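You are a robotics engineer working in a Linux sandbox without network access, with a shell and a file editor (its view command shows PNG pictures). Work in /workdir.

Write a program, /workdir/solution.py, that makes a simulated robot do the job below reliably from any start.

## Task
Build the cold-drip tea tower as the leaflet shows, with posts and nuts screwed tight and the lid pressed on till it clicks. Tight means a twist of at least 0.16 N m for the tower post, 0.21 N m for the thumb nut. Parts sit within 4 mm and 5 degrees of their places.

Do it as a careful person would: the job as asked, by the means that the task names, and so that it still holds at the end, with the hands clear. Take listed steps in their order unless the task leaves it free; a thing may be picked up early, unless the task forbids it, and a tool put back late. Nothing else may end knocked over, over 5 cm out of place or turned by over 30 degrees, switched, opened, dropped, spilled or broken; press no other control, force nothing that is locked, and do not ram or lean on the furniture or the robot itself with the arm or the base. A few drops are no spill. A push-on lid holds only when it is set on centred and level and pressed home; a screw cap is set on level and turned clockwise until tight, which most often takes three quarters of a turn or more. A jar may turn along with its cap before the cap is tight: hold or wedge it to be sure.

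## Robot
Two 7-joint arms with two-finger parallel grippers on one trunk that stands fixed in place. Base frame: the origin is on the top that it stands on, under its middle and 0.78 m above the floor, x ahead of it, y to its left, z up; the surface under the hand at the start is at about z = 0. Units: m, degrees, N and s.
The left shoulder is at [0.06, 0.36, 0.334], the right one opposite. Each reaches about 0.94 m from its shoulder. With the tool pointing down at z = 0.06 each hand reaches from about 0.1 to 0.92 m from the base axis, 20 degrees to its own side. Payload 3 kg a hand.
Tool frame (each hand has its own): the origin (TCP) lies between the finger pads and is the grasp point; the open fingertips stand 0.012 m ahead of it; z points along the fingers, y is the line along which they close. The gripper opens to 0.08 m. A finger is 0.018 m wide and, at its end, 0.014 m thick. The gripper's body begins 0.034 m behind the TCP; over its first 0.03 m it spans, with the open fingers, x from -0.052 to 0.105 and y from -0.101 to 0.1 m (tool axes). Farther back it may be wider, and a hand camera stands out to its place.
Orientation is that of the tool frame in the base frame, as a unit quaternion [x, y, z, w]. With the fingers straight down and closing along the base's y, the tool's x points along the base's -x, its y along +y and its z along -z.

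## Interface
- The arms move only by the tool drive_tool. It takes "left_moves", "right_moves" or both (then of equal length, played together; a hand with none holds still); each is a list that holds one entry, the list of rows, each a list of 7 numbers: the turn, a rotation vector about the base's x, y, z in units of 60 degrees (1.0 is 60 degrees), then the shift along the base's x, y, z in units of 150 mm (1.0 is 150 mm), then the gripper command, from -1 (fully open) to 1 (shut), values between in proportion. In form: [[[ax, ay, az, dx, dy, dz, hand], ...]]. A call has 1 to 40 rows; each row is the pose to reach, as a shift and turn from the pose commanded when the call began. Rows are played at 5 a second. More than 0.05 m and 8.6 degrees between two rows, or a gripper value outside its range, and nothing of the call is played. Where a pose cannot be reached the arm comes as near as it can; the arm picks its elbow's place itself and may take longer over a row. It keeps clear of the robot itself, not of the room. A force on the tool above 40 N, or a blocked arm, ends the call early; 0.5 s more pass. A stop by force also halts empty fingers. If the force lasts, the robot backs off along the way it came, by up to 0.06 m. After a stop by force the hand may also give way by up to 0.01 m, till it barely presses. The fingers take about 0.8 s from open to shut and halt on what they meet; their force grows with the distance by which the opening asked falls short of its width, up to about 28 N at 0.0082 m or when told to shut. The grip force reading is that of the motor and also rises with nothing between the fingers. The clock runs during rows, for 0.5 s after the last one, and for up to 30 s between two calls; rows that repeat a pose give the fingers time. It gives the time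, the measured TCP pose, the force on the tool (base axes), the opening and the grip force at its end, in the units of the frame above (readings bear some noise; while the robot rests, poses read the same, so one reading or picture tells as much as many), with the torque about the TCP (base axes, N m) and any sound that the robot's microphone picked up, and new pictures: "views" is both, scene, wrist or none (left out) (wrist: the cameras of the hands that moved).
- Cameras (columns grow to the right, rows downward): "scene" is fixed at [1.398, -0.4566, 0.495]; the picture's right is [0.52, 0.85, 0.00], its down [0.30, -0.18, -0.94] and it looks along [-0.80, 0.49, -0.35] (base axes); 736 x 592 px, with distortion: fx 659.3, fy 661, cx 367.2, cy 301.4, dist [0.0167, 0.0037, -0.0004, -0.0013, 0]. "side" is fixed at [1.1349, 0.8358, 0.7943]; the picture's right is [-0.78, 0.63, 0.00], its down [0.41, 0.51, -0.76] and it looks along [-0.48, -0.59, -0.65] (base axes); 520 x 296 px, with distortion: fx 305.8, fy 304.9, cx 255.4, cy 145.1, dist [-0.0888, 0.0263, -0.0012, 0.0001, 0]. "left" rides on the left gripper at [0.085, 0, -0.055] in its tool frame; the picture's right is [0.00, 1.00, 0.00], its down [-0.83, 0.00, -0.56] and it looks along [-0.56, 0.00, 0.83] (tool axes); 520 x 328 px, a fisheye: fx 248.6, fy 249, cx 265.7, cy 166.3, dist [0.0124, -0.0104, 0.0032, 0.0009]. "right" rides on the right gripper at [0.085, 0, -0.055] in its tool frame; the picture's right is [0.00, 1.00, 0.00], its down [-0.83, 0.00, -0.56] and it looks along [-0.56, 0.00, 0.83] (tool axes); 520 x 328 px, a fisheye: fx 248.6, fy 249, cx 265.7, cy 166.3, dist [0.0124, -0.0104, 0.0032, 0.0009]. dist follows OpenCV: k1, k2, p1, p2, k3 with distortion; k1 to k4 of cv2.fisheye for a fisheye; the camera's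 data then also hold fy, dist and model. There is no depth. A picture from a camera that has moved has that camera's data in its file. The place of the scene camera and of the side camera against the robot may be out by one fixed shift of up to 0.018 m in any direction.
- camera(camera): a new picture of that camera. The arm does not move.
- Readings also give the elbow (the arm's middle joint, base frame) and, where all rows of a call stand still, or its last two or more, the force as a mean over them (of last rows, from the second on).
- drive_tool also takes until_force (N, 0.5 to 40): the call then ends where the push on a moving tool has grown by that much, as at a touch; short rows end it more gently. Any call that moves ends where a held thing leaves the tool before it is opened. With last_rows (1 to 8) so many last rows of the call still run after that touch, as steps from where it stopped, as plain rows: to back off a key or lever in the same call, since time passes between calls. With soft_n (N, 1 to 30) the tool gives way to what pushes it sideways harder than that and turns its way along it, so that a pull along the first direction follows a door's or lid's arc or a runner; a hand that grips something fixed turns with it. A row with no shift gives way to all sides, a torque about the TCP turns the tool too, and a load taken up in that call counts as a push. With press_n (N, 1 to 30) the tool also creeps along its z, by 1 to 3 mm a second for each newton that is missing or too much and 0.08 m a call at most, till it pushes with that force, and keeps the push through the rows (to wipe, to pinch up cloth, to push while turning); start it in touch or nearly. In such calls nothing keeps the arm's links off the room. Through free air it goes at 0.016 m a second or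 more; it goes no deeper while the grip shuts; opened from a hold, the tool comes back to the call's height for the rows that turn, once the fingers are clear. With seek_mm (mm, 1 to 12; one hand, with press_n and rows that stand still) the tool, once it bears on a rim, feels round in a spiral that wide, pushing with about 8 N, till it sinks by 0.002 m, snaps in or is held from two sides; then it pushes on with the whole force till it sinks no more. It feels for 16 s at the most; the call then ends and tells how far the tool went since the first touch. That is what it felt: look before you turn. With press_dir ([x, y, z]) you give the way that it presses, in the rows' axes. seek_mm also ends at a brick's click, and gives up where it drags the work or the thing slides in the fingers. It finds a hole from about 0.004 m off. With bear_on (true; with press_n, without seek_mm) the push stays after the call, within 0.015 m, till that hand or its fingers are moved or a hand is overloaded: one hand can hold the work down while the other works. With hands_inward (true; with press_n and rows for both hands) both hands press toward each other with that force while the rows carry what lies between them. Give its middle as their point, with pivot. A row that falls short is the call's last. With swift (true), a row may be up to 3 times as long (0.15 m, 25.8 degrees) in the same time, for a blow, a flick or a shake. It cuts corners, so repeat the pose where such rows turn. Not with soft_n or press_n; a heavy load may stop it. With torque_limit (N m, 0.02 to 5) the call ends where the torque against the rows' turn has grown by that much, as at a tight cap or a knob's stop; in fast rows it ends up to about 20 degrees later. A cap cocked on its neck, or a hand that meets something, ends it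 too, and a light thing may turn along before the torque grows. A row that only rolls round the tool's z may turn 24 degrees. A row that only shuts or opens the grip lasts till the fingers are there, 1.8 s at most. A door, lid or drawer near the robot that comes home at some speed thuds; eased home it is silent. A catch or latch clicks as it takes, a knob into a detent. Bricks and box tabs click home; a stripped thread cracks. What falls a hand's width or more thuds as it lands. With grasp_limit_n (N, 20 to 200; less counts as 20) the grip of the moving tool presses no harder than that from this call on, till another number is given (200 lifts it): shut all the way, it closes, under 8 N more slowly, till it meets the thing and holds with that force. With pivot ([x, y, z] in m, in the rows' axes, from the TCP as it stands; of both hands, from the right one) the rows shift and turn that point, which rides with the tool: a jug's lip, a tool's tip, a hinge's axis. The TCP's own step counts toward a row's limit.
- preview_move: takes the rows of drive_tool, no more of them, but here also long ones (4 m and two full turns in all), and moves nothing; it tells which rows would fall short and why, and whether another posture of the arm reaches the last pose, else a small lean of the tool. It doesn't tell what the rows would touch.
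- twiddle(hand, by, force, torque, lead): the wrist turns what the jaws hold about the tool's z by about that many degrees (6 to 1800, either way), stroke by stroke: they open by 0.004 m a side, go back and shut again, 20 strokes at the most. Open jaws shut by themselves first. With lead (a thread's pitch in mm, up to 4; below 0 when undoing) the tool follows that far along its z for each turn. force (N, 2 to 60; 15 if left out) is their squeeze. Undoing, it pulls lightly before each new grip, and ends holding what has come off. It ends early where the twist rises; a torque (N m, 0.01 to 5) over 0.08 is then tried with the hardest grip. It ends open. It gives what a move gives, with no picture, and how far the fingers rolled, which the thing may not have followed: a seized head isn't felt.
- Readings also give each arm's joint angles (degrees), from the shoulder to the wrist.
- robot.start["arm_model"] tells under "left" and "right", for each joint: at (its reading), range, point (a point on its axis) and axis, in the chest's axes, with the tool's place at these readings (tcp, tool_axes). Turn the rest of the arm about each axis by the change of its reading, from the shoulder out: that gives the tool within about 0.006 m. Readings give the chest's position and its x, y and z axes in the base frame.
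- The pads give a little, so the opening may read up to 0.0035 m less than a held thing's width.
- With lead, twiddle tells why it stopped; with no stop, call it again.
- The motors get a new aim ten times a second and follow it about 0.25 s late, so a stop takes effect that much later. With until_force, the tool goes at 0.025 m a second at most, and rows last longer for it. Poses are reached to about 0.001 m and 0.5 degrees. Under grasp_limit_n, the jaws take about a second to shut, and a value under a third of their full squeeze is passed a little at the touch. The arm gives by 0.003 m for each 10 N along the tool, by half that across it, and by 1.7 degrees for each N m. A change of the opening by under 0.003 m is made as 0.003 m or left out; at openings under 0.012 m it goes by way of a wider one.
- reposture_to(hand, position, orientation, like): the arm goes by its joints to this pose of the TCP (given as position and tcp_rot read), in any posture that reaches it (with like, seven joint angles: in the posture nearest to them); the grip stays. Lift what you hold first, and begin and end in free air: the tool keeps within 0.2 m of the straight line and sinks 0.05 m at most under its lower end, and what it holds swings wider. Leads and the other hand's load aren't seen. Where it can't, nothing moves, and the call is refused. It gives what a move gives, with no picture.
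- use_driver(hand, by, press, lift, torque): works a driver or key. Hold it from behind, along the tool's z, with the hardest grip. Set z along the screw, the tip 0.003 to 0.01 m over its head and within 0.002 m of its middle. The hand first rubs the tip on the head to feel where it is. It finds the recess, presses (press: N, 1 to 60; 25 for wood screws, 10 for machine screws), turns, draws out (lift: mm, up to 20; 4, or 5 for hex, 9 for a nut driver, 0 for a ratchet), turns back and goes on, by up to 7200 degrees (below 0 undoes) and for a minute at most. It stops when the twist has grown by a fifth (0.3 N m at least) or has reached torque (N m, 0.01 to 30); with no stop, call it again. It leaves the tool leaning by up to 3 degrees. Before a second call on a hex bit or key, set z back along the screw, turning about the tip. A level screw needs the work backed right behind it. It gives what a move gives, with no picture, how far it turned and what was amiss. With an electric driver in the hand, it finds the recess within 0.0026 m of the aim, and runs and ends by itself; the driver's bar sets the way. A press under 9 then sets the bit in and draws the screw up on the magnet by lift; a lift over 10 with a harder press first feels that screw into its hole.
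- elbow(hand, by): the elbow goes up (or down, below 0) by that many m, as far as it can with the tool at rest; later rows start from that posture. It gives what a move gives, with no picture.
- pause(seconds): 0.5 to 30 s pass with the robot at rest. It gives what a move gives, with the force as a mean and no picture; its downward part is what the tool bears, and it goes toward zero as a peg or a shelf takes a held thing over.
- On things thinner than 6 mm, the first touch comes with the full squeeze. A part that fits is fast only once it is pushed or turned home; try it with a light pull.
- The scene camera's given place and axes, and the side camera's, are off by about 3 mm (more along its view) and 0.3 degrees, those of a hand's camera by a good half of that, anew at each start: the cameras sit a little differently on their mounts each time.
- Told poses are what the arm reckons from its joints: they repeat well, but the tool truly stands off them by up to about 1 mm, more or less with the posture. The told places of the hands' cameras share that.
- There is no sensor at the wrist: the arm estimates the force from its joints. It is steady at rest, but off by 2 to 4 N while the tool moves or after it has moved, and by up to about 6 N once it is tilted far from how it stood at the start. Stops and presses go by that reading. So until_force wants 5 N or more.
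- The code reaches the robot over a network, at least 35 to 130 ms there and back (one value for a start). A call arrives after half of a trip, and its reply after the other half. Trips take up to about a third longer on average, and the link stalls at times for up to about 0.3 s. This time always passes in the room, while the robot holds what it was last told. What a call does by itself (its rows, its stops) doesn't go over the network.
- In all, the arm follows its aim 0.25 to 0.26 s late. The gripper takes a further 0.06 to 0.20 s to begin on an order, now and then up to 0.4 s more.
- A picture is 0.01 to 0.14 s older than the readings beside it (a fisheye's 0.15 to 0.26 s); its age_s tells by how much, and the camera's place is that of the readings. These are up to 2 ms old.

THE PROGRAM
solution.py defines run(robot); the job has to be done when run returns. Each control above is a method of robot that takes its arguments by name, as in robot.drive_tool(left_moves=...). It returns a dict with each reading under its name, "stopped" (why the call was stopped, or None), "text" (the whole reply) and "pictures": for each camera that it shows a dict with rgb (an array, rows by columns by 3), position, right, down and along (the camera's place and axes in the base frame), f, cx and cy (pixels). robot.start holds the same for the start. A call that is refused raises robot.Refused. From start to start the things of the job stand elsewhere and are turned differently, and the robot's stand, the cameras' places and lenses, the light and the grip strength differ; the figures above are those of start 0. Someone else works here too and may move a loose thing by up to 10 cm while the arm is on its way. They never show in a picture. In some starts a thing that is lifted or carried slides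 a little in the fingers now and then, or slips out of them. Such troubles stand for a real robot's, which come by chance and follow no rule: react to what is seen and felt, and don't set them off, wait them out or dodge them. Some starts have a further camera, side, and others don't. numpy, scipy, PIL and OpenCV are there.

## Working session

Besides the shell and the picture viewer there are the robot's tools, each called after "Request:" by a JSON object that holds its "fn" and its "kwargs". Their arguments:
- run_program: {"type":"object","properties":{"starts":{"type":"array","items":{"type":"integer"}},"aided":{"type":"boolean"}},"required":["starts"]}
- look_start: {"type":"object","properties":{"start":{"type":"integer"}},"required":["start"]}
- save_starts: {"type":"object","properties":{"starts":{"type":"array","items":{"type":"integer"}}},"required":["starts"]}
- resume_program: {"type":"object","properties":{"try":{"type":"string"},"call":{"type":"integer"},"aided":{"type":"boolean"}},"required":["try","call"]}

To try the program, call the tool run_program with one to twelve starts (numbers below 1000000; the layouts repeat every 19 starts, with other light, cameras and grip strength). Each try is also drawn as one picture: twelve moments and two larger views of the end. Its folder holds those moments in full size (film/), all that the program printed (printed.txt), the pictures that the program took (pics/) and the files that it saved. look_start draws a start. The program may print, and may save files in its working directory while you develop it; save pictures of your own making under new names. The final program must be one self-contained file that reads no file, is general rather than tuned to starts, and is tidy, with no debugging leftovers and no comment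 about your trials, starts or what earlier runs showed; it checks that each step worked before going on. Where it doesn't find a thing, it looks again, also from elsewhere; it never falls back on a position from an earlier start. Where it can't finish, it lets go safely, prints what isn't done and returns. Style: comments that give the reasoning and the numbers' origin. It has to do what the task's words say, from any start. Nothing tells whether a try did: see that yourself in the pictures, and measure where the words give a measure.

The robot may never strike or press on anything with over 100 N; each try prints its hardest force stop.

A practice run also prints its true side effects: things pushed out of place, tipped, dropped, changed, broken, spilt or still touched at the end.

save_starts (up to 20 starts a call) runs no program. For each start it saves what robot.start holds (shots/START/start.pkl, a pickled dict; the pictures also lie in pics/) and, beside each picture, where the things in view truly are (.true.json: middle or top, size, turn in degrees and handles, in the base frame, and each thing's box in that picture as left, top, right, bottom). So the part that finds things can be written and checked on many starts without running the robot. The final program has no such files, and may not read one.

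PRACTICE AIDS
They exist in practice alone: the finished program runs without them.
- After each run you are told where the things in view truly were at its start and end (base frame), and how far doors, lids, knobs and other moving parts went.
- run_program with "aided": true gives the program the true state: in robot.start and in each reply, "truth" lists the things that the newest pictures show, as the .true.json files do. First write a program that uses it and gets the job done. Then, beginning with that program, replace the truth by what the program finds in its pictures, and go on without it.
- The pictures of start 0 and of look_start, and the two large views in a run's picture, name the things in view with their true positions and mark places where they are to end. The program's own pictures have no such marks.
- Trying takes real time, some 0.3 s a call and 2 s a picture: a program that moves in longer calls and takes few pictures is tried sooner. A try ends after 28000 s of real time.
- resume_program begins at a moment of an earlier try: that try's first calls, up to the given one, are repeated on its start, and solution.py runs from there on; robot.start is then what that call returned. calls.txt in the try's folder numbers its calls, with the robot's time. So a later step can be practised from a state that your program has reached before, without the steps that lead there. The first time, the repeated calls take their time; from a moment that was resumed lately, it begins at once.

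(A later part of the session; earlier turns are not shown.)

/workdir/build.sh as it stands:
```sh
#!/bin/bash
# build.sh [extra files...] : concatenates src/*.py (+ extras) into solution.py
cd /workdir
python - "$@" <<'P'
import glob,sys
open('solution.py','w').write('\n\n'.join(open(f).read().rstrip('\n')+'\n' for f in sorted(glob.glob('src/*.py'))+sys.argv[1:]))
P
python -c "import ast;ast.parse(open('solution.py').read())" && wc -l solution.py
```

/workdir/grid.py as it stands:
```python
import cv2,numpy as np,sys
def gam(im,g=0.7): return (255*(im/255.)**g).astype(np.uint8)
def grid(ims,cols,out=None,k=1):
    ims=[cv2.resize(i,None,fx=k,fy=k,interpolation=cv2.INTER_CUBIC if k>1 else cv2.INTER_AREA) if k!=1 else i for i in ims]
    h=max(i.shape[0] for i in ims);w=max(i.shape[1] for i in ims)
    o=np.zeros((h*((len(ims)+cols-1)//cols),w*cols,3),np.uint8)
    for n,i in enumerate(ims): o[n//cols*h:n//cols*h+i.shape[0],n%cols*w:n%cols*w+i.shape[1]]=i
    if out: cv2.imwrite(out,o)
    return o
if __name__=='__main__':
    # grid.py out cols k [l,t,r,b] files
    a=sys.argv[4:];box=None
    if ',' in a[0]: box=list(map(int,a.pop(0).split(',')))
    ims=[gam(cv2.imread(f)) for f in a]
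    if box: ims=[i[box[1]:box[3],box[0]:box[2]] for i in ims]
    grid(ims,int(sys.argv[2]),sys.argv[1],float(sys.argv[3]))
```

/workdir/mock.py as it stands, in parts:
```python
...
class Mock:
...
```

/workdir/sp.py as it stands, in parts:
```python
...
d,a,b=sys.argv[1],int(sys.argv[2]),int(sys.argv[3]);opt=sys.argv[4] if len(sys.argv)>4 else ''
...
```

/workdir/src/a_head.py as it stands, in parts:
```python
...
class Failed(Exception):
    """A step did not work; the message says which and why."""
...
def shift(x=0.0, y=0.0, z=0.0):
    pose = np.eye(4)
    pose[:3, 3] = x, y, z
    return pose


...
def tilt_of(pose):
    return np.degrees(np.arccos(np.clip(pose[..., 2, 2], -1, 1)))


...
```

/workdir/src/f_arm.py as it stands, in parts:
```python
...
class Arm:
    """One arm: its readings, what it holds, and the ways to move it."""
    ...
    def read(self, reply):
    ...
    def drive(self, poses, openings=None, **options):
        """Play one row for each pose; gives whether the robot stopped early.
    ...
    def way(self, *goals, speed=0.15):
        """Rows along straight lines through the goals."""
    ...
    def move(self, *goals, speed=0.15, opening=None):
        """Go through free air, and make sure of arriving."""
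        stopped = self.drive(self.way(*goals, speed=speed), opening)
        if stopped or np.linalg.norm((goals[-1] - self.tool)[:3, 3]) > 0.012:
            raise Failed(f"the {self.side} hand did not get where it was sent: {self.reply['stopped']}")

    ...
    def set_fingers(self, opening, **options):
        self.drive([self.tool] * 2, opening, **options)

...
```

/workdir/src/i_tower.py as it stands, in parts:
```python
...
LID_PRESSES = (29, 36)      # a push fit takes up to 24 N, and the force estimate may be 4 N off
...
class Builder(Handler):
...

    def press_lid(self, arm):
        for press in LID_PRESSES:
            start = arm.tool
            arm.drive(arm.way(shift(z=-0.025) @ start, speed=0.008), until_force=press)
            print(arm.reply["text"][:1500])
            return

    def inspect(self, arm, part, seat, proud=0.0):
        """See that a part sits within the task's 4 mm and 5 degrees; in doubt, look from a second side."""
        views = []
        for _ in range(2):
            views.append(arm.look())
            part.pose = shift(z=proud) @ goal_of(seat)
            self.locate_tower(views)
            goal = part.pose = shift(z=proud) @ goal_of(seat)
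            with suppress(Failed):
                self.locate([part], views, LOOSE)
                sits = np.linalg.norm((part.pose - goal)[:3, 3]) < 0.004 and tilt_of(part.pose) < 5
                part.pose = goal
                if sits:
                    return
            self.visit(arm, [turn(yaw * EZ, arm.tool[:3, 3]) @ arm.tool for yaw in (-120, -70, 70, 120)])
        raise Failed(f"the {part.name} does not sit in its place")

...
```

```bash
cd /workdir && ls runs | tail -12; grep -v "^  #" runs/014_start8/log.txt | cut -c1-260; echo; grep -n "left the tool\|sound\|thud" runs/01[1-4]_start*/spy.txt | cut -c1-330; cat sp.py; cat dev.py
```

```text
009_start2
009_start6
010_start2
010_start6
011_start11
011_start15
012_start11
013_start11
014_start12
014_start14
014_start15
014_start8
#50 survey base 0; leafl 50 T60; teapo 0; sprea 78; shelf 76 T5; bowl 74; funne 73; block 70; bowl 68; caraf 67; shelf 66 T7; nut 63; nut 62; stone 61; bowl 61; chamb 60; lid 53; tank 40 T91; beake 34; post 32; post 30
#50 PICK relay thumb nut [0.662 0.215 0.008] left pitch0 h15 cost2.3
#70 PICK relay thumb nut [0.436 0.222 0.008] right pitch0 h15 cost2.1
Setback: the right hand did not get where it was sent: stopped in row 6 (right hand): the held thing left the tool; the commanded pose is now the measured one.
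#114 survey base 0; leafl 38 T60; teapo 0; sprea 87; shelf 87; block 85; nut 81; funne 81; shelf 80; stone 78; bowl 77; caraf 77; nut 76; bowl 75; bowl 75; chamb 73; lid 70; tank 53 T90; post 50; post 49; beake 29
#114 PICK fit_next tower post [ 0.47  -0.256  0.115] right pitch0 h193 cost3.3
Setback: the tower base is not where it was.
#252 survey base 0; leafl 52 T60; teapo 0; shelf 86; sprea 86; block 86; funne 81; shelf 79 T1; nut 79; stone 76; caraf 74; bowl 74; chamb 73; bowl 73; nut 70; lid 65; bowl 64; post 53; tank 49 T90; beake 29
Setback: the tower base is not where it was.
#324 survey base 0; leafl 37 T60; teapo 0; shelf 87; sprea 84; block 82; nut 81; shelf 80 T2; funne 79; nut 79; chamb 78; stone 75; caraf 75; bowl 74; bowl 74; bowl 71; lid 67; post 50; tank 48 T91; beake 36
Setback: the tower base is not where it was.
#387 survey base 0; leafl 39 T60; teapo 0; block 88; shelf 87; sprea 87; nut 83; funne 82; shelf 81; stone 78; bowl 76; caraf 76; bowl 75; chamb 75; bowl 74; nut 74; lid 69; tank 51 T90; post 48; beake 33
Setback: the right hand met something beside the tower post.
#432 survey base 0; leafl 51 T60; teapo 0; block 88; sprea 86; shelf 86; funne 81; shelf 79 T2; nut 79; stone 77; caraf 75; bowl 74; chamb 74; bowl 73; nut 71; bowl 67; lid 66; post 54; tank 49 T90; beake 30
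Setback: the right hand met something beside the tower post.
#479 survey base 0; leafl 46 T60; teapo 0; block 88; shelf 87; sprea 87; funne 81; nut 80; shelf 79 T2; nut 77; chamb 77; bowl 76; stone 76; caraf 75; bowl 73; lid 71; bowl 70; post 49; tank 44 T91; beake 28
Setback: the right hand met something beside the tower post.
Not done: tighten the tower post, fit the tower post, fit the tea carafe, fit the steel funnel, fit the pale shelf, fit the leaf chamber, fit the filter stone, fit the drip spreader, fit the dark shelf, fit the thumb nut, fit the thumb nut, fit the water tank,

runs/014_start14/spy.txt:469:#470 t944 move<travel<set_down<fit_next l [0.419, 0.0801, 0.1653] F[1.1, 0.9, -0.6] T[-0.18, 0.2, -0.12] w0.0 g0.0 q[-14, 2, 52, 146, -2, 33, -109] {'stopped': 'stopped in row 3 (left hand): the held thing left the tool; the commanded pose is now the measured one', 'stopped in row 3 (left hand)': 'th
runs/014_start14/spy.txt:518:#519 t1053 move<set_down<relay<lay_out r [0.5997, 0.1409, 0.1612] F[1.1, 1.8, -1.0] T[-0.29, 0.06, 0.16] w0.0 g19.0 q[43, 44, 0, 78, 0, 57, 33] {'stopped': 'stopped in row 4 (right hand): the held thing left the tool; the commanded pose is now the measured one', 'heard': 'thud', 'stopped in row 4 (ri
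runs/014_start15/spy.txt:301:#302 t680 run_down<screw_home<build<run l [0.5414, 0.0133, 0.2137] F[1.6, -2.4, -0.5] T[0.02, -0.1, 0.09] w0.0 g14.2 q[24, 16, 12, 116, -4, 48, -10] {'stopped': 'stopped in row 4 (left hand): the held thing left the tool; the commanded pose is now the measured one', 'stopped in row 4 (left hand)': 't
runs/014_start8/spy.txt:82:#82 t210 move<pick<_devpk<relay r [0.436, 0.2218, 0.066] F[0.8, -0.7, -0.6] T[0.19, 0.03, -0.07] w0.0 g24.7 q[55, 45, 2, 92, -2, 43, -32] {'stopped': 'stopped in row 6 (right hand): the held thing left the tool; the commanded pose is now the measured one', 'stopped in row 6 (right hand)': 'the held thi
"""sp.py run a b [fields]: compact spy lines"""
import sys,re
d,a,b=sys.argv[1],int(sys.argv[2]),int(sys.argv[3]);opt=sys.argv[4] if len(sys.argv)>4 else ''
for l in open(f'/workdir/runs/{d}/spy.txt'):
    m=re.match(r'#(\d+) t(\d+) (\S+) (.) (\[.*?\]) F(\[.*?\]) T(\[.*?\]) w(\S+) g(\S+) q(\[.*?\]) ?(.*)',l)
    if not m or not a<=int(m[1])<=b: continue
    if 'l' not in opt and m[3].startswith(('look','travel')): continue
    p,F,T=(eval(m[k]) for k in(5,6,7))
    ex=re.sub(r"['{}]",'',m[11]);ex=re.sub(r'stopped: .stopped in (row \d+) .*?: (.{0,30}).*?", stopped in row.*?: ".*?"',r'STOP \1 \2',ex)[:130]
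    print(m[1],'<'.join(x[:8] for x in m[3].split('<')[:2]),m[4],'%.1f %.1f %.1f'%tuple(1000*x for x in p),'F%.0f,%.0f,%.0f'%tuple(F),'T%.2f'%T[2],'w%.1f'%(1000*float(m[8])),'g%.0f'%float(m[9]),m[10].replace(' ','') if 'q' in opt else '',ex)
"""offline helpers: from dev import *"""
import os;os.environ["OMP_NUM_THREADS"]=os.environ["OPENBLAS_NUM_THREADS"]="1"
import glob,pickle,json,time
for f in sorted(glob.glob('/workdir/src/*.py')): exec(compile(open(f).read(),f,'exec'))
from grid import grid,gam
np.set_printoptions(precision=4,suppress=True,linewidth=170)
SH={s.name:s for s in list(globals().values()) if isinstance(s,Shape)}
def tool_of(st,h):
    T=np.eye(4);T[:3,:3]=Rotation.from_quat(st[h+'_tcp_rot']).as_matrix();T[:3,3]=st[h+'_position'];return T
def true_thing(t):
    s=SH[t['name']];return Thing(s,shift(*t['centre'])@turn(t['yaw']*EZ)@shift(0,0,-t['size'][2]/2))
def load_survey(d):
    L=pickle.load(open(d+'/survey.pkl','rb'));M={'left':np.eye(4),'right':np.eye(4)}
    V=[View(st['pictures'][h],tool_of(st,h),st[h+'_grip_width'],M[h]) for st in L for h in M if h in st['pictures']]
    T={(t['name'],tuple(np.round(t['centre'],2))):t for st in L for t in st['truth'] if 'centre' in t}
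    return V,list(T.values())
def draw(v,things,k=3,crop=True,screens=(),pad=12):
    im=cv2.resize(gam(v.image.clip(0,255))[...,::-1],None,fx=k,fy=k,interpolation=cv2.INTER_CUBIC)
    if not things: return im
    u=(v.project(v.outline(things,screens)[0])+.5)*k-.5
    for p in np.round(u).astype(int): im[p[1]:p[1]+1+(k>2.5),p[0]:p[0]+1+(k>2.5)]=(255,0,255)
    if crop and len(u):
        a=np.maximum(u.min(0).astype(int)-int(pad*k),0);b=u.max(0).astype(int)+int(pad*k);im=im[a[1]:b[1],a[0]:b[0]]
    return im
def tiles(ims,cols,size,out='/workdir/v/a.png'):
    grid([cv2.resize(i,None,fx=size/max(i.shape[:2]),fy=size/max(i.shape[:2]),interpolation=cv2.INTER_AREA) for i in ims],cols,out)
def report(found,T):
    o=[]
    for th in found:
        c=[t for t in T if th.name in t['name']]
        t=min(c,key=lambda t:np.linalg.norm(t['centre']-th.middle)) if c else None
        e='?' if t is None else ','.join('%d'%round(x) for x in (th.middle-t['centre'])*1000)+(' T%d/%d'%(tilt_of(th.pose),t['tilt']) if max(t['tilt'],tilt_of(th.pose))>1 else '')
        o.append(f"{th.name.split()[-1][:4]} {th.match*100:.0f} [{e}]")
    return '; '.join(o)
def load_log(d):
    out=[];M={}
    with open('/workdir/runs/'+d+'/log.pkl','rb') as f:
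        while True:
            try: e=pickle.load(f)
            except EOFError: break
            M.setdefault(e['side'],np.eye(4))[:]=e['mount']
            p=dict(e['pic'],rgb=cv2.imdecode(e['pic']['rgb'],1));v=View(p,e['tool'],e['opening'],M[e['side']])
            v.n=len(out);v.side,v.tag,v.truth,v.opening=e['side'],e['tag'],[t for t in e['truth'] if 'centre' in t],e['opening']
            v.things=[Thing(SH[n],p) for n,p,_ in e['things']];v.load=None;v.tower=[]
            for t,(_,_,k) in zip(v.things,e['things']):
                if k=='load': v.load=t;v.load_then=copy(t)
                if k=='tower': v.tower.append(t)
            out.append(v)
    return out
```

```bash
cd /workdir && cat mock.py why.py t.py
```

```text
"""kinematic dry run with true poses: python mock.py [layouts]"""
import sys,dev
from dev import *
from vis0 import truth,shot
class Mock:
    class Refused(Exception): pass
    def __init__(s,n):
        s.start=shot(n);s.st=dict(s.start);ch=frame(s.st['chest position'],s.st['chest axes'])
        s.L={h:Linkage(s.start['arm_model'][h],ch) for h in('left','right')};s.t=0;s.calls=s.pics=0;s.width=.02;s.notes=[]
    def put(s,h,q):
        T=s.L[h].tools(q[None])[0];s.st.update({h+'_position':T[:3,3],h+'_tcp_rot':Rotation.from_matrix(T[:3,:3]).as_quat(),h+'_joint angles':q,'stopped':None});s.calls+=1;return dict(s.st)
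    def drive_tool(s,views=None,**kw):
        h='left' if 'left_moves' in kw else 'right';rows=np.array(kw[h+'_moves'][0]);T=tool_of(s.st,h);q=np.array(s.st[h+'_joint angles'])
        d=np.diff(np.vstack([np.zeros(7),rows]),axis=0)
        assert len(rows)<=40 and np.abs(rows[:,6]).max()<=1 and np.linalg.norm(d[:,3:6],axis=1).max()*.15<.05
        R=Rotation.from_rotvec(np.vstack([np.zeros(3),rows[:,:3]*60]),degrees=True);assert np.degrees((R[1:]*R[:-1].inv()).magnitude()).max()<24
        for r in rows:
            q,m=s.L[h].follow(q,(shift(*r[3:6]*.15)@turn(r[:3]*60,T[:3,3])@T)[None],rounds=5);q=q[0]
            if m[0]<0: s.notes.append('SHORT:'+sys._getframe(3).f_code.co_name)
        w=(1-rows[-1,6])*.04;s.st[h+'_grip_width']=w if w>.005 else s.width+.001*(s.calls%2);s.t+=.5+.2*len(rows);s.pics+=bool(views)
        return s.put(h,q)
    def reposture_to(s,hand,like,**kw): s.t+=2.5;return s.put(hand,np.array(like))
def things_of(n):
    f=f'v/things{n}.pkl'
    if os.path.exists(f): return [Thing(SH[a],p) for a,p in pickle.load(open(f,'rb'))]
    out=[]
    for t in truth(n):
        if 'leaflet' in t['name']: out.append(Thing(LEAFLET,shift(*t['centre'][:2])@turn((t['yaw']-90)*EZ)@shift(.021)@resting(LEAFLET,60,[0])[0]))
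        elif t['name']=='teapot lid': out+=[Thing(TEAPOT,shift(*t['centre'][:2])@turn(150*EZ)),Thing(BEAKER,shift(t['centre'][0]-.075,t['centre'][1]-.22))]
        elif t['name'] in SH and SH[t['name']] in KIT+[BASE]:
            out.append(true_thing(t))
            if t['tilt']>30: out[-1].pose[2,3]=0
    a,b=sorted([t for t in out if t.shape is POST],key=lambda t:t.pose[1,3])
    return out+[Thing(BLOCK,shift(*a.pose[:2,3])@turn(heading(b.middle-a.middle)*EZ)@shift(.11))]
def go(n):
    r=Mock(n);N=r.notes;t0=time.time()
    class B(Builder):
        def survey(s):
            if s.surveys: raise RuntimeError('resurvey')
            s.surveys=1;T=things_of(n);s.loose=[t for t in T if t.shape is not BASE];s.tower=[t for t in T if t.shape is BASE]
            s.chart=c=Chart([],*IN_REACH);c.table=(c.ground[...,0]<.8).astype(np.uint8);c.bare=c.table>0
        def locate(s,*a,**k): pass
        measure_hold=locate
        def free_hands(s): raise RuntimeError('setback')
        def pick(s,part,plan):
            r.width=plan.grip.width;p=round(180-tilt_of(plan.grip.pose))
            if p or plan.cost>8: N.append(f"{part.name.split()[-1]}:{plan.arm.side[0]}{p}/{plan.cost:.0f}")
            Builder.pick(s,part,plan)
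        def relay(s,part,*a): N.append('RELAY '+part.name);Builder.relay(s,part,*a)
    Arm.look=lambda s:s.drive([s.tool],views='wrist')
    def grip(s,w,sq=0): r.width=w;s.set_fingers(0)
    Arm.grip=grip
    try: B(r).build(())
    except (Failed,RuntimeError) as e:
        import traceback;N.append('FAILED '+str(e)+' '+'>'.join(f.name for f in traceback.extract_tb(e.__traceback__)[2:]))
        tb=e.__traceback__
        while tb.tb_next: tb=tb.tb_next
        L=tb.tb_frame.f_locals
        if 'least_rise' in L: L['self'].robot=None;pickle.dump(dict(side=L['self'].side,joints=L['self'].joints,tool=L['self'].tool,opening=L['self'].opening,load=L['self'].load and L['self'].load.name,hold=L['self'].hold,stance=tuple(L['stance']),points=L['obstacles'].points,least=L['least_rise']),open(f'v/route{n}.pkl','wb'))
    return f"{n} t{r.t:.0f} calls {r.calls} pics {r.pics} cpu {time.time()-t0:.0f} "+' '.join(dict.fromkeys(N))
if __name__=='__main__':
    from multiprocessing import Pool
    cv2.setNumThreads(1)
    for r in Pool(2).imap(go,[int(a) for a in sys.argv[1:]] or range(19)): print(r,flush=True)
"""why.py layout step : where plans fail"""
from mock import *
def state(n,k):
    b=Builder(Mock(n));T=things_of(n);b.loose=[t for t in T if t.shape is not BASE];b.tower=[t for t in T if t.shape is BASE]
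    b.chart=c=Chart([],*IN_REACH);c.table=(c.ground[...,0]<.8).astype(np.uint8);c.bare=c.table>0
    for i,(shape,under,x,z,*rest) in enumerate(STEPS):
        seat=Seat(next(p for p in b.tower if p.shape is under),shift(x,0,z),*rest)
        if i==k: return b,[t for t in b.loose if t.shape is shape],seat
        p=next(t for t in b.loose if t.shape is shape);b.loose.remove(p);p.pose=goal_of(seat);b.tower.append(p)
def why(arm,tools,ob,op):
    if not len(tools): return 'none level'
    seeds=np.array([(k,s,*w) for k in range(len(tools)) for s in(0,-25,25,-55,55) for w in((0,50),(0,140),(-90,90),(90,90))])
    q,sp=arm.linkage.solve(tools[seeds[:,0]],seeds[:,1:]);g=ob.gaps(arm.linkage.balls(q),arm.linkage.radii);h=ob.hand_gaps(tools,op)[seeds[:,0]]
    ok=sp>3
    if not ok.any(): return 'IK'
    hk=ok&(h[:,0]>.0005)&(h[:,1]>.0035)
    return 'ik%d f%.0f b%.0f hand%d arm%.0f'%(ok.sum(),h[ok,0].max()*1e3,h[ok,1].max()*1e3,hk.sum(),g[hk if hk.any() else ok].max()*1e3)
if __name__=='__main__':
  for a in sys.argv[1:]:
    n,k=map(int,a.split(','));b,parts,seat=state(n,k);print('==',a,'base',b.tower[0].pose[:2,3])
    for p in parts:
        print(p.name,p.middle,'tilt',round(float(tilt_of(p.pose))),'xz,yz',p.pose[2,:2],'near',[(t.name,int(1e3*cKDTree(t.cloud()).query(p.cloud())[0].min())) for t in b.loose+b.tower if t is not p and cKDTree(t.cloud()).query(p.cloud())[0].min()<.06])
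        for g in GRIPS[p.shape]:
            tools=p.pose@spins(p.shape)@g.pose;tools=tools[np.abs(tools[:,2,1])<.35]
            print('  ',round(float(180-tilt_of(g.pose))),[why(arm,tools,b.obstacles(),gape(g)) for arm in b.arms],[bool(b.landing(arm,p.shape,inverse(g.pose),seat,b.obstacles([p]),g.width+.01)) for arm in b.arms] if g.fits else '')
from dev import *
import sys
W=[BASE,BLOCK,POST,POST,CARAFE,FUNNEL,PALE_SHELF,CHAMBER,STONE,SPREADER,DARK_SHELF,NUT,NUT,TANK,LID,BEAKER,BOWL,BOWL,BOWL]
def go(d):
    V,T=load_survey(d);t=time.time()
    c=Chart(V,(.12,-.62),(.95,.76))
    k=scenery(c);f=search(c,W,k)+k
    pickle.dump([(x.name,x.pose) for x in f],open("v/things%d.pkl"%(int(d[-2:])%19),"wb"))
    return f"{d} {len(f)} {time.time()-t:.0f}s "+report([x for x in f if x.match<.6 or x.shape in VESSELS or x in k],T)
from multiprocessing import Pool
cv2.setNumThreads(1)
for r in Pool(2).imap(go,sorted(glob.glob('runs/003*'))): print(r)
```

```bash
cd /workdir && cat > t2.py <<'E'
from mock import *
for n in (4,13):
    d=pickle.load(open(f'v/route{n}.pkl','rb'));r=Mock(n);a=Arm(r,d['side'])
    print(n,d['side'],d['load'],d['least'],'from',d['tool'][:3,3],d['joints'].round(),'to',d['stance'][1][:3,3],d['stance'][2].round(), 180-tilt_of(d['stance'][1]))
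print(a.linkage.low,a.linkage.high)
E
python t2.py; sed -n 1,12p runs/014_start8/log.txt | cut -c1-200; python sp.py 014_start8 76 86; python sp.py 014_start14 462 471;  python sp.py 014_start14 510 520
```

```text
4 right tank lid 0.033 from [ 0.7762 -0.2378  0.0918] [ 5. 49. -1. 83. 40. 53. 69.] to [ 0.239  -0.1602  0.0337] [ 117.   22.  -55.  162. -147.   14.   24.] 30.000000000001137
13 left None 0.0 from [0.24  0.02  0.074] [   2.   21.   58.  149.  -51.   40. -195.] to [0.36   0.6298 0.42  ] [-42. -28.   0. 134.   0.  74. -42.] 0.0
[-164.  -99. -164.   36. -164.  -33. -209.] [164.  99. 164. 174. 164. 179. 119.]
#50 survey base 0; leafl 50 T60; teapo 0; sprea 78; shelf 76 T5; bowl 74; funne 73; block 70; bowl 68; caraf 67; shelf 66 T7; nut 63; nut 62; stone 61; bowl 61; chamb 60; lid 53; tank 40 T91; beake 34
#50 PICK relay thumb nut [0.662 0.215 0.008] left pitch0 h15 cost2.3
  #53 v22 pick thumb nut m0.73/0.09 d[-0.1  0.1 -0.1] T0.0 err[-1.  -0.5 -0.5] trueT0 
  #55 v23 pick thumb nut m0.76/0.06 d[0.  0.1 0.2] T0.0 err[-0.9 -0.4 -0.3] trueT0 
  #60 v24 hold thumb nut m0.69 slip[ 0.3 -0.2 -0.3] piv[-0.1  0.2  0. ] err[-0.3  0.6  0.4] trueT1 
  #63 v25 hold thumb nut m0.67 slip[ 0.7 -0.6 -0.4] piv[-0.   0.2  0. ] err[-0.5  0.2  0.5] trueT1 
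  #65 v26 hold thumb nut m0.72 slip[ 0.3  0.2 -0.2] piv[-0.1  0.1  0. ] err[-0.6  0.2  1.1] trueT1 
  #68 v27 hold thumb nut m0.74 slip[ 0.  -0.2  0.2] piv[-0.  0. -0.] err[-1.4  0.7  0.6] trueT1 
#70 PICK relay thumb nut [0.436 0.222 0.008] right pitch0 h15 cost2.1
  #76 v28 pick thumb nut m0.72/0.06 d[ 0.5  0.1 -0.1] T0.0 err[ 0.4 -0.5 -0.4] trueT0 
  #78 v29 pick thumb nut m0.64/0.05 d[-0.  -0.1  0.2] T0.0 err[ 0.4 -0.6 -0.2] trueT0 
Setback: the right hand did not get where it was sent: stopped in row 6 (right hand): the held thing left the tool; the commanded pose is now the measured one.
77 move<pick r 436.5 222.4 35.3 F-0,-0,0 T-0.07 w46.1 g0  
79 move<pick r 437.0 222.7 35.2 F1,-0,0 T-0.04 w46.1 g0  
80 lower<pick r 436.3 222.1 15.5 F-0,0,-0 T0.02 w46.1 g0  
81 set_fing<grip r 436.2 222.1 15.5 F-0,1,0 T0.03 w25.4 g32  
82 move<pick r 436.0 221.8 66.0 F1,-1,-1 T-0.07 w0.0 g25  stopped: stopped in row 6 (right hand): the held thing left the tool; the commanded pose is now the measured one, stopped in row 6
83 set_fing<free_han r 435.9 221.9 65.9 F1,-1,-0 T-0.08 w0.0 g25  
84 set_fing<let_go r 436.0 221.9 65.9 F1,-1,-0 T-0.06 w12.0 g0  
85 move<let_go r 435.5 221.9 126.5 F0,-2,-0 T-0.04 w12.0 g0  
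463 move<pick l 420.3 80.0 47.6 F0,0,1 T-0.07 w74.5 g0  
465 move<pick l 419.9 79.2 47.6 F0,-0,1 T-0.12 w74.5 g0  
466 lower<pick l 419.3 79.7 28.0 F1,0,2 T-0.14 w74.5 g0  
467 set_fing<grip l 419.6 79.8 27.9 F1,0,2 T-0.12 w55.5 g26  
468 move<pick l 419.1 80.3 88.0 F1,-0,-0 T-0.14 w55.5 g26  
470 move<travel l 419.0 80.1 165.3 F1,1,-1 T-0.12 w0.0 g0  stopped: stopped in row 3 (left hand): the held thing left the tool; the commanded pose is now the measured one, stopped in row 3 
471 set_fing<free_han l 419.3 79.9 165.1 F1,1,-0 T-0.15 w0.0 g21  
511 move<pick r 802.1 -108.2 40.1 F0,1,-1 T0.16 w72.0 g0  
512 lower<pick r 801.3 -107.5 21.1 F1,2,-0 T0.04 w72.0 g0  
513 set_fing<grip r 801.2 -107.5 21.0 F1,2,0 T0.05 w52.2 g26  
514 move<pick r 801.1 -107.3 81.1 F0,2,-2 T0.08 w52.0 g26  
516 move<travel r 801.3 -107.5 160.6 F1,0,-2 T0.21 w52.0 g25  
519 move<set_down r 599.7 140.9 161.2 F1,2,-1 T0.16 w0.0 g19  stopped: stopped in row 4 (right hand): the held thing left the tool; the commanded pose is now the measured one, heard: thud, sto
520 set_fing<free_han r 599.5 140.5 161.3 F2,2,-1 T0.21 w0.0 g20  
```

```bash
cd /workdir && python - <<'E'
import re
s=open('src/i_tower.py').read()
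old=s[s.index("    def press_lid(self, arm):"):s.index("    def inspect(self")]
new='''    def press_lid(self, arm):
        """Push the lid home with a fingertip on either side of its knob, which leaves it free to centre itself."""
        arm.load, start = None, arm.tool
        arm.set_fingers(arm.opening + 0.008)
        for press in LID_PRESSES:
            arm.drive(arm.way(shift(z=-0.03) @ start, speed=0.008), until_force=press)
            clicked = "click" in arm.reply.get("heard", "")
            arm.move(start, speed=0.05)
            if clicked:
                return
        raise Failed("the tank lid does not click")

'''
s=s.replace(old,new);open('src/i_tower.py','w').write(s)
E
./build.sh devhook.py
```

```text
1818 solution.py
```

Request:
{"fn": "run_program", "kwargs": {"starts": [11,15,0,1], "aided": true}}

```text
start 11: the program ran to its end; ended at 1340 s after 706 calls; force stops 0; side effects: none; picture: runs/015_start11/film.png
truly, at the start (base frame, m): tower base middle [0.528, 0.136, 0.017], turned 84.0 degrees; pale shelf middle [0.629, 0.423, 0.017], turned -106.0 degrees; dark shelf middle [0.494, 0.489, 0.014], turned -79.0 degrees; tea carafe middle [0.597, -0.104, 0.031], turned 109.0 degrees; steel funnel middle [0.553, -0.224, 0.014], turned 107.0 degrees; leaf chamber middle [0.445, -0.187, 0.048], turned 92.0 degrees; filter stone middle [0.625, -0.367, 0.019], turned 147.0 degrees; drip spreader middle [0.661, -0.244, 0.009], turned 127.0 degrees; water tank middle [0.393, 0.006, 0.052], turned -173.0 degrees; tower post middle [0.448, -0.312, 0.115], turned 92.0 degrees; thumb nut middle [0.527, -0.134, 0.008], turned -79.0 degrees; tower post middle [0.447, -0.257, 0.115], turned 92.0 degrees; thumb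 nut middle [0.658, 0.217, 0.008], turned 131.0 degrees; tank lid middle [0.654, 0.001, 0.016], turned 45.0 degrees; shelf rest middle [0.55, 0.37, 0.006], turned 90.0 degrees; linen napkin middle [0.594, -0.552, 0.016], its own corners [[0.579, -0.573, 0.001], [0.607, -0.482, 0.001], [0.553, -0.459, 0.024], [0.545, -0.682, 0.002]], 30% lying open
truly, at the end (base frame, m): tower base middle [0.521, 0.134, 0.017], turned 83.0 degrees; pale shelf middle [0.52, 0.133, 0.121], turned -96.0 degrees; dark shelf middle [0.52, 0.134, 0.221], turned 83.0 degrees; tea carafe middle [0.521, 0.134, 0.046], turned -174.0 degrees; steel funnel middle [0.52, 0.134, 0.075], turned 58.0 degrees; leaf chamber middle [0.521, 0.133, 0.141], turned 75.0 degrees; filter stone middle [0.52, 0.134, 0.15], turned -106.0 degrees; drip spreader middle [0.52, 0.134, 0.179], turned -172.0 degrees; water tank middle [0.52, 0.134, 0.253], turned -155.0 degrees; tower post middle [0.53, 0.213, 0.131], turned 18.0 degrees; thumb nut middle [0.511, 0.054, 0.235], turned 50.0 degrees; tower post middle [0.511, 0.054, 0.131], turned -73.0 degrees; thumb nut middle [0.53, 0.213, 0.235], turned -145.0 degrees; tank lid middle [0.52, 0.134, 0.313], turned 66.0 degrees; tasting bowl middle [0.29, 0.54, 0.015], turned 90.0 degrees
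real 2000 s 0.7  0.2] trueT0 
Setback: the tank lid does not click.
#703 survey base 74; leafl 22 T60; teapo 0; block 93; bowl 76; bowl 75; bowl 72
Setback: no tank lid is to be seen.
Not done: fit the tank lid.

start 15: the program ran to its end; ended at 1351 s after 742 calls; force stops 0; side effects: none; picture: runs/015_start15/film.png
truly, at the start (base frame, m): tower base middle [0.533, 0.096, 0.017], turned 100.0 degrees; pale shelf middle [0.69, 0.439, 0.014], turned -77.0 degrees; dark shelf middle [0.561, 0.45, 0.017], turned 107.0 degrees; tea carafe middle [0.618, -0.115, 0.031], turned 87.0 degrees; steel funnel middle [0.634, -0.207, 0.014], turned -101.0 degrees; leaf chamber middle [0.495, -0.179, 0.048], turned 88.0 degrees; filter stone middle [0.496, -0.422, 0.019], turned 176.0 degrees; drip spreader middle [0.636, -0.34, 0.009], turned 133.0 degrees; water tank middle [0.499, -0.089, 0.06], turned 88.0 degrees; tower post middle [0.49, -0.304, 0.115], turned 88.0 degrees; thumb nut middle [0.734, 0.266, 0.008], turned 135.0 degrees; tower post middle [0.492, -0.249, 0.115], turned 88.0 degrees; thumb nut middle [0.606, 0.273, 0.008], turned 85.0 degrees; tank lid middle [0.769, -0.173, 0.016], turned 82.0 degrees; parts block middle [0.494, -0.194, 0.017], turned 88.0 degrees; leaflet middle [0.283, -0.322, 0.133], turned 102.0 degrees
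truly, at the end (base frame, m): tower base middle [0.527, 0.095, 0.017], turned 99.0 degrees; pale shelf middle [0.527, 0.095, 0.121], turned -81.0 degrees; dark shelf middle [0.528, 0.095, 0.221], turned 99.0 degrees; tea carafe middle [0.527, 0.095, 0.046], turned 66.0 degrees; steel funnel middle [0.526, 0.095, 0.075], turned -145.0 degrees; leaf chamber middle [0.528, 0.095, 0.141], turned 108.0 degrees; filter stone middle [0.528, 0.095, 0.15], turned 76.0 degrees; drip spreader middle [0.528, 0.096, 0.179], turned 51.0 degrees; water tank middle [0.527, 0.095, 0.253], turned -171.0 degrees; tower post middle [0.515, 0.174, 0.131], turned -164.0 degrees; thumb nut middle [0.515, 0.174, 0.235], turned -171.0 degrees; tower post middle [0.54, 0.016, 0.131], turned -176.0 degrees; thumb nut middle [0.54, 0.016, 0.235], turned 151.0 degrees; tank lid middle [0.527, 0.095, 0.313], turned 90.0 degrees; tasting bowl middle [0.34, 0.54, 0.015], turned 90.0 degrees
real 2024 s trueT0 
Setback: the tank lid does not click.
#739 survey base 73; leafl 57 T60; teapo 0; block 89; bowl 74; bowl 73; bowl 71; beake 33
Setback: no tank lid is to be seen.
Not done: fit the tank lid.

start 0: the program ran to its end; ended at 1515 s after 808 calls; force stops 0; side effects: none; picture: runs/015_start0/film.png
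truly, at the start (base frame, m): tower base middle [0.569, 0.23, 0.017], turned 91.0 degrees; pale shelf middle [0.666, 0.594, 0.014], turned -83.0 degrees; dark shelf middle [0.545, 0.492, 0.018], turned 103.0 degrees; tea carafe middle [0.692, 0.027, 0.031], turned -177.0 degrees; steel funnel middle [0.667, -0.207, 0.014], turned -31.0 degrees; leaf chamber middle [0.588, 0.089, 0.027], turned -62.0 degrees; filter stone middle [0.513, -0.256, 0.019], turned -36.0 degrees; drip spreader middle [0.729, 0.145, 0.009], turned -107.0 degrees; water tank middle [0.43, 0.118, 0.052], turned 12.0 degrees; tower post middle [0.52, -0.16, 0.115], turned 90.0 degrees; thumb nut middle [0.713, 0.357, 0.008], turned 61.0 degrees; tower post middle [0.52, -0.105, 0.115], turned 90.0 degrees; thumb nut middle [0.683, 0.233, 0.008], turned -174.0 degrees; tank lid middle [0.713, -0.1, 0.016], turned 147.0 degrees; leaflet middle [0.344, -0.212, 0.133], turned 96.0 degrees; teapot lid middle [0.297, 0.332, 0.116], turned 150.0 degrees
truly, at the end (base frame, m): tower base middle [0.571, 0.227, 0.017], turned 86.0 degrees; pale shelf middle [0.571, 0.228, 0.121], turned -94.0 degrees; dark shelf middle [0.571, 0.227, 0.221], turned 86.0 degrees; tea carafe middle [0.571, 0.227, 0.046], turned -171.0 degrees; steel funnel middle [0.57, 0.228, 0.075], turned -96.0 degrees; leaf chamber middle [0.571, 0.228, 0.141], turned -56.0 degrees; filter stone middle [0.572, 0.227, 0.15], turned 102.0 degrees; drip spreader middle [0.572, 0.228, 0.179], turned -102.0 degrees; water tank middle [0.572, 0.227, 0.253], turned 55.0 degrees; tower post middle [0.577, 0.307, 0.131], turned -8.0 degrees; thumb nut middle [0.566, 0.147, 0.235], turned -10.0 degrees; tower post middle [0.566, 0.147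, 0.131], turned -107.0 degrees; thumb nut middle [0.577, 0.307, 0.235], turned 66.0 degrees; tank lid middle [0.572, 0.227, 0.313], turned -142.0 degrees; tasting bowl middle [0.34, 0.69, 0.015], turned 90.0 degrees; tasting bowl middle [0.38, 0.54, 0.015], turned 90.0 degrees
real 2189 s 0.7 0. ] trueT0 
Setback: the tank lid does not click.
#805 survey base 75; leafl 58 T60; teapo 0; block 91; bowl 77; bowl 72; beake 27
Setback: no tank lid is to be seen.
Not done: fit the tank lid.

start 1: the program ran to its end; ended at 775 s after 390 calls; force stops 0; side effects: none; picture: runs/015_start1/film.png
truly, at the start (base frame, m): tower base middle [0.507, 0.082, 0.017], turned 91.0 degrees; pale shelf middle [0.625, 0.354, 0.018], turned -91.0 degrees; dark shelf middle [0.473, 0.312, 0.014], turned 60.0 degrees; tea carafe middle [0.654, -0.069, 0.031], turned -161.0 degrees; steel funnel middle [0.565, -0.21, 0.014], turned 129.0 degrees; leaf chamber middle [0.47, -0.185, 0.048], turned 90.0 degrees; filter stone middle [0.606, -0.368, 0.019], turned -63.0 degrees; drip spreader middle [0.481, -0.445, 0.009], turned -84.0 degrees; water tank middle [0.574, -0.073, 0.029], turned 95.0 degrees; tower post middle [0.47, -0.31, 0.115], turned 90.0 degrees; thumb nut middle [0.625, 0.036, 0.008], turned 25.0 degrees; tower post middle [0.47, -0.255, 0.115], turned 90.0 degrees; thumb nut middle [0.711, -0.005, 0.008], turned -70.0 degrees; tank lid middle [0.68, -0.189, 0.016], turned 46.0 degrees; linen napkin middle [0.594, -0.552, 0.016], its own corners [[0.579, -0.573, 0.001], [0.607, -0.482, 0.001], [0.553, -0.459, 0.024], [0.545, -0.682, 0.002]], 30% lying open; parts block middle [0.47, -0.2, 0.017], turned 90.0 degrees
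truly, at the end (base frame, m): tower base middle [0.503, 0.083, 0.017], turned 88.0 degrees; pale shelf middle [0.638, 0.354, 0.016], turned -90.0 degrees; dark shelf middle [0.473, 0.312, 0.014], turned 60.0 degrees; tea carafe middle [0.503, 0.083, 0.046], turned -116.0 degrees; steel funnel middle [0.502, 0.084, 0.075], turned -138.0 degrees; leaf chamber middle [0.47, -0.185, 0.048], turned 90.0 degrees; filter stone middle [0.693, -0.383, 0.019], turned -49.0 degrees; drip spreader middle [0.481, -0.445, 0.009], turned -84.0 degrees; water tank middle [0.574, -0.073, 0.029], turned 95.0 degrees; tower post middle [0.506, 0.163, 0.131], turned 150.0 degrees; thumb nut middle [0.36, 0.021, 0.008], turned -68.0 degrees; tower post middle [0.499, 0.003, 0.131], turned 80.0 degrees; thumb nut middle [0.711, -0.005, 0.008], turned -70.0 degrees; tank lid middle [0.68, -0.189, 0.016], turned 46.0 degrees; tasting bowl middle [0.29, 0.54, 0.015], turned 90.0 degrees; leaflet middle [0.263, -0.356, 0.133], turned 101.0 degrees
real 1279 s d one.
Not done: fit the pale shelf, fit the leaf chamber, fit the filter stone, fit the drip spreader, fit the dark shelf, fit the thumb nut, fit the thumb nut, fit the water tank, fit the tank lid.
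```

```bash
cd /workdir; for s in 11 15 0 1; do echo == $s; grep "Setback\|PICK" runs/015_start$s/log.txt | cut -c1-150 | awk '{printf "%s | ", $0}' | sed 's/PICK fit_next//g; s/cost/c/g; s/pitch/p/g'; echo; done; grep -n "press_lid" runs/015_start11/spy.txt | cut -c1-420
```

```text
== 11
#50 PICK relay thumb nut [0.657 0.217 0.008] left p0 h15 c3.0 | #69  tower post [ 0.447 -0.257  0.111] right p0 h193 c3.4 | #166  tower post [ 0.449 -0.313  0.111] right p0 h193 c3.7 | #263  tea carafe [ 0.596 -0.104  0.032] right p0 h58 c2.2 | #285  steel funnel [ 0.551 -0.223  0.014] right p0 h28 c2.0 | #306  pale shelf [0.627 0.421 0.014] left p0 h15 c4.0 | #334  leaf chamber [ 0.444 -0.188  0.045] left p0 h64 c0.7 | #355  filter stone [ 0.623 -0.368  0.017] right p0 h42 c1.5 | #377  drip spreader [ 0.66  -0.244  0.008] right p0 h20 c1.0 | #398  dark shelf [0.492 0.486 0.011] left p0 h15 c0.9 | #426  thumb nut [ 0.525 -0.135  0.007] right p0 h15 c1.5 | #524  thumb nut [ 0.54  -0.04   0.007] right p0 h15 c3.2 | #627  water tank [0.391 0.006 0.051] right p0 h84 c1.3 | #649  tank lid [0.653 0.    0.016] right p0 h29 c3.6 | Setback: the tank lid does not click. | Setback: no tank lid is to be seen. | 
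== 15
#49  tower post [ 0.491 -0.249  0.116] right p0 h193 c3.1 | #144  tower post [ 0.489 -0.304  0.116] right p0 h193 c3.2 | #242  tea carafe [ 0.618 -0.114  0.032] right p0 h58 c1.8 | #264  steel funnel [ 0.633 -0.203  0.017] right p0 h28 c1.7 | #285  pale shelf [0.689 0.44  0.013] left p0 h20 c5.2 | #313  leaf chamber [ 0.494 -0.179  0.049] right p0 h56 c1.6 | #336  filter stone [ 0.496 -0.419  0.018] right p0 h42 c1.8 | #357  drip spreader [ 0.636 -0.343  0.011] right p0 h20 c0.9 | #380  dark shelf [0.561 0.45  0.017] left p0 h15 c0.5 | #407  thumb nut [0.605 0.274 0.008] left p0 h15 c1.9 | Setback: the left hand met something beside the thumb nut. | #447  thumb nut [0.605 0.274 0.007] left p0 h15 c2.0 | #547  thumb nut [0.733 0.267 0.007] left p0 h15 c1.7 | #666  water tank [ 0.498 -0.089  0.06 ] right p0 h84 c1.3 | #687  tank lid [ 0.768 -0.173  0.015] right p0 h29 c1.7 | Setback: the tank lid does not click. | Setback: no tank lid is to be seen. | 
== 0
#46 PICK relay leaf chamber [0.588 0.092 0.023] left p20 h64 c2.7 | Setback: the parts block is not where it was. | #106 PICK relay thumb nut [0.708 0.422 0.008] left p15 h17 c3.5 | #125 PICK relay thumb nut [0.683 0.233 0.008] left p0 h15 c5.6 | #145 PICK relay tank lid [ 0.712 -0.099  0.015] left p15 h32 c3.6 | #166  tower post [ 0.519 -0.104  0.115] right p0 h193 c3.0 | #273  tower post [ 0.519 -0.159  0.115] left p0 h193 c2.9 | #367  tea carafe [0.691 0.028 0.031] left p0 h58 c1.7 | #388  steel funnel [ 0.667 -0.206  0.014] right p0 h28 c2.3 | #410  pale shelf [0.665 0.594 0.014] left p0 h20 c4.8 | #438  leaf chamber [ 0.519 -0.033  0.048] left p0 h64 c0.6 | #459  filter stone [ 0.513 -0.255  0.018] right p0 h42 c2.5 | #482  drip spreader [0.728 0.146 0.009] left p15 h20 c1.8 | #504  dark shelf [0.544 0.493 0.017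] left p0 h15 c0.5 | #530  thumb nut [ 0.66  -0.04   0.008] right p0 h15 c1.4 | #630  thumb nut [0.42  0.2   0.008] left p0 h15 c4.9 | #731  water tank [0.429 0.119 0.053] left p0 h84 c1.5 | #752  tank lid [0.42  0.38  0.016] left p0 h29 c3.4 | Setback: the tank lid does not click. | Setback: no tank lid is to be seen. | 
== 1
#50 PICK relay thumb nut [0.625 0.035 0.008] right p0 h15 c2.7 | #71  tower post [ 0.47  -0.256  0.115] right p0 h193 c3.2 | #177  tower post [ 0.47  -0.31   0.115] right p0 h193 c3.3 | #272  tea carafe [ 0.654 -0.069  0.032] right p0 h58 c2.5 | #297  steel funnel [ 0.565 -0.21   0.016] right p0 h28 c2.2 | #319  pale shelf [0.624 0.352 0.02 ] left p0 h15 c4.0 | Setback: the pale shelf has turned in the fingers. | #377  pale shelf [0.625 0.352 0.018] left p0 h15 c4.0 | Setback: the left hand did not get where it was sent: stopped in row 6 (left hand): the held thing left the tool; the commanded pose is now the measur | 
668:#668 t1262 set_fingers<press_lid<fit_next<build r [0.5185, 0.1334, 0.3281] F[0.1, -0.6, -0.6] T[-0.25, -0.21, -0.23] w0.0247 g0.0 q[44, 22, 4, 90, -3, 67, -154] 
669:#669 t1266 press_lid<fit_next<build<run r [0.5186, 0.1335, 0.3261] F[-0.9, -0.5, 1.4] T[-0.06, -0.14, -0.15] w0.0247 g0.0 q[44, 21, 4, 91, -3, 66, -154] {'stopped': "stopped in row 12 (right hand): the force on the tool changed by as much as was asked; the commanded pose now lies on the row's line, as far along as the tool got", 'heard': 'snap', 'stopped in row 12 (right hand)': "the force on the tool changed by 
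670:#670 t1266 move<press_lid<fit_next<build r [0.5174, 0.1332, 0.3279] F[-0.4, -1.3, -1.1] T[-0.04, -0.22, -0.18] w0.0247 g0.1 q[44, 21, 4, 90, -3, 67, -154] 
671:#671 t1270 press_lid<fit_next<build<run r [0.5181, 0.134, 0.3262] F[-0.6, -2.0, 3.5] T[-0.05, 0.01, -0.06] w0.0247 g0.5 q[43, 22, 5, 91, -3, 66, -154] {'stopped': "stopped in row 16 (right hand): the force on the tool changed by as much as was asked; the commanded pose now lies on the row's line, as far along as the tool got", 'stopped in row 16 (right hand)': "the force on the tool changed by as much as was aske
672:#672 t1271 move<press_lid<fit_next<build r [0.5183, 0.133, 0.3268] F[0.5, -2.0, -0.9] T[-0.01, -0.06, -0.17] w0.0247 g0.2 q[43, 21, 5, 91, -3, 66, -154] 
```

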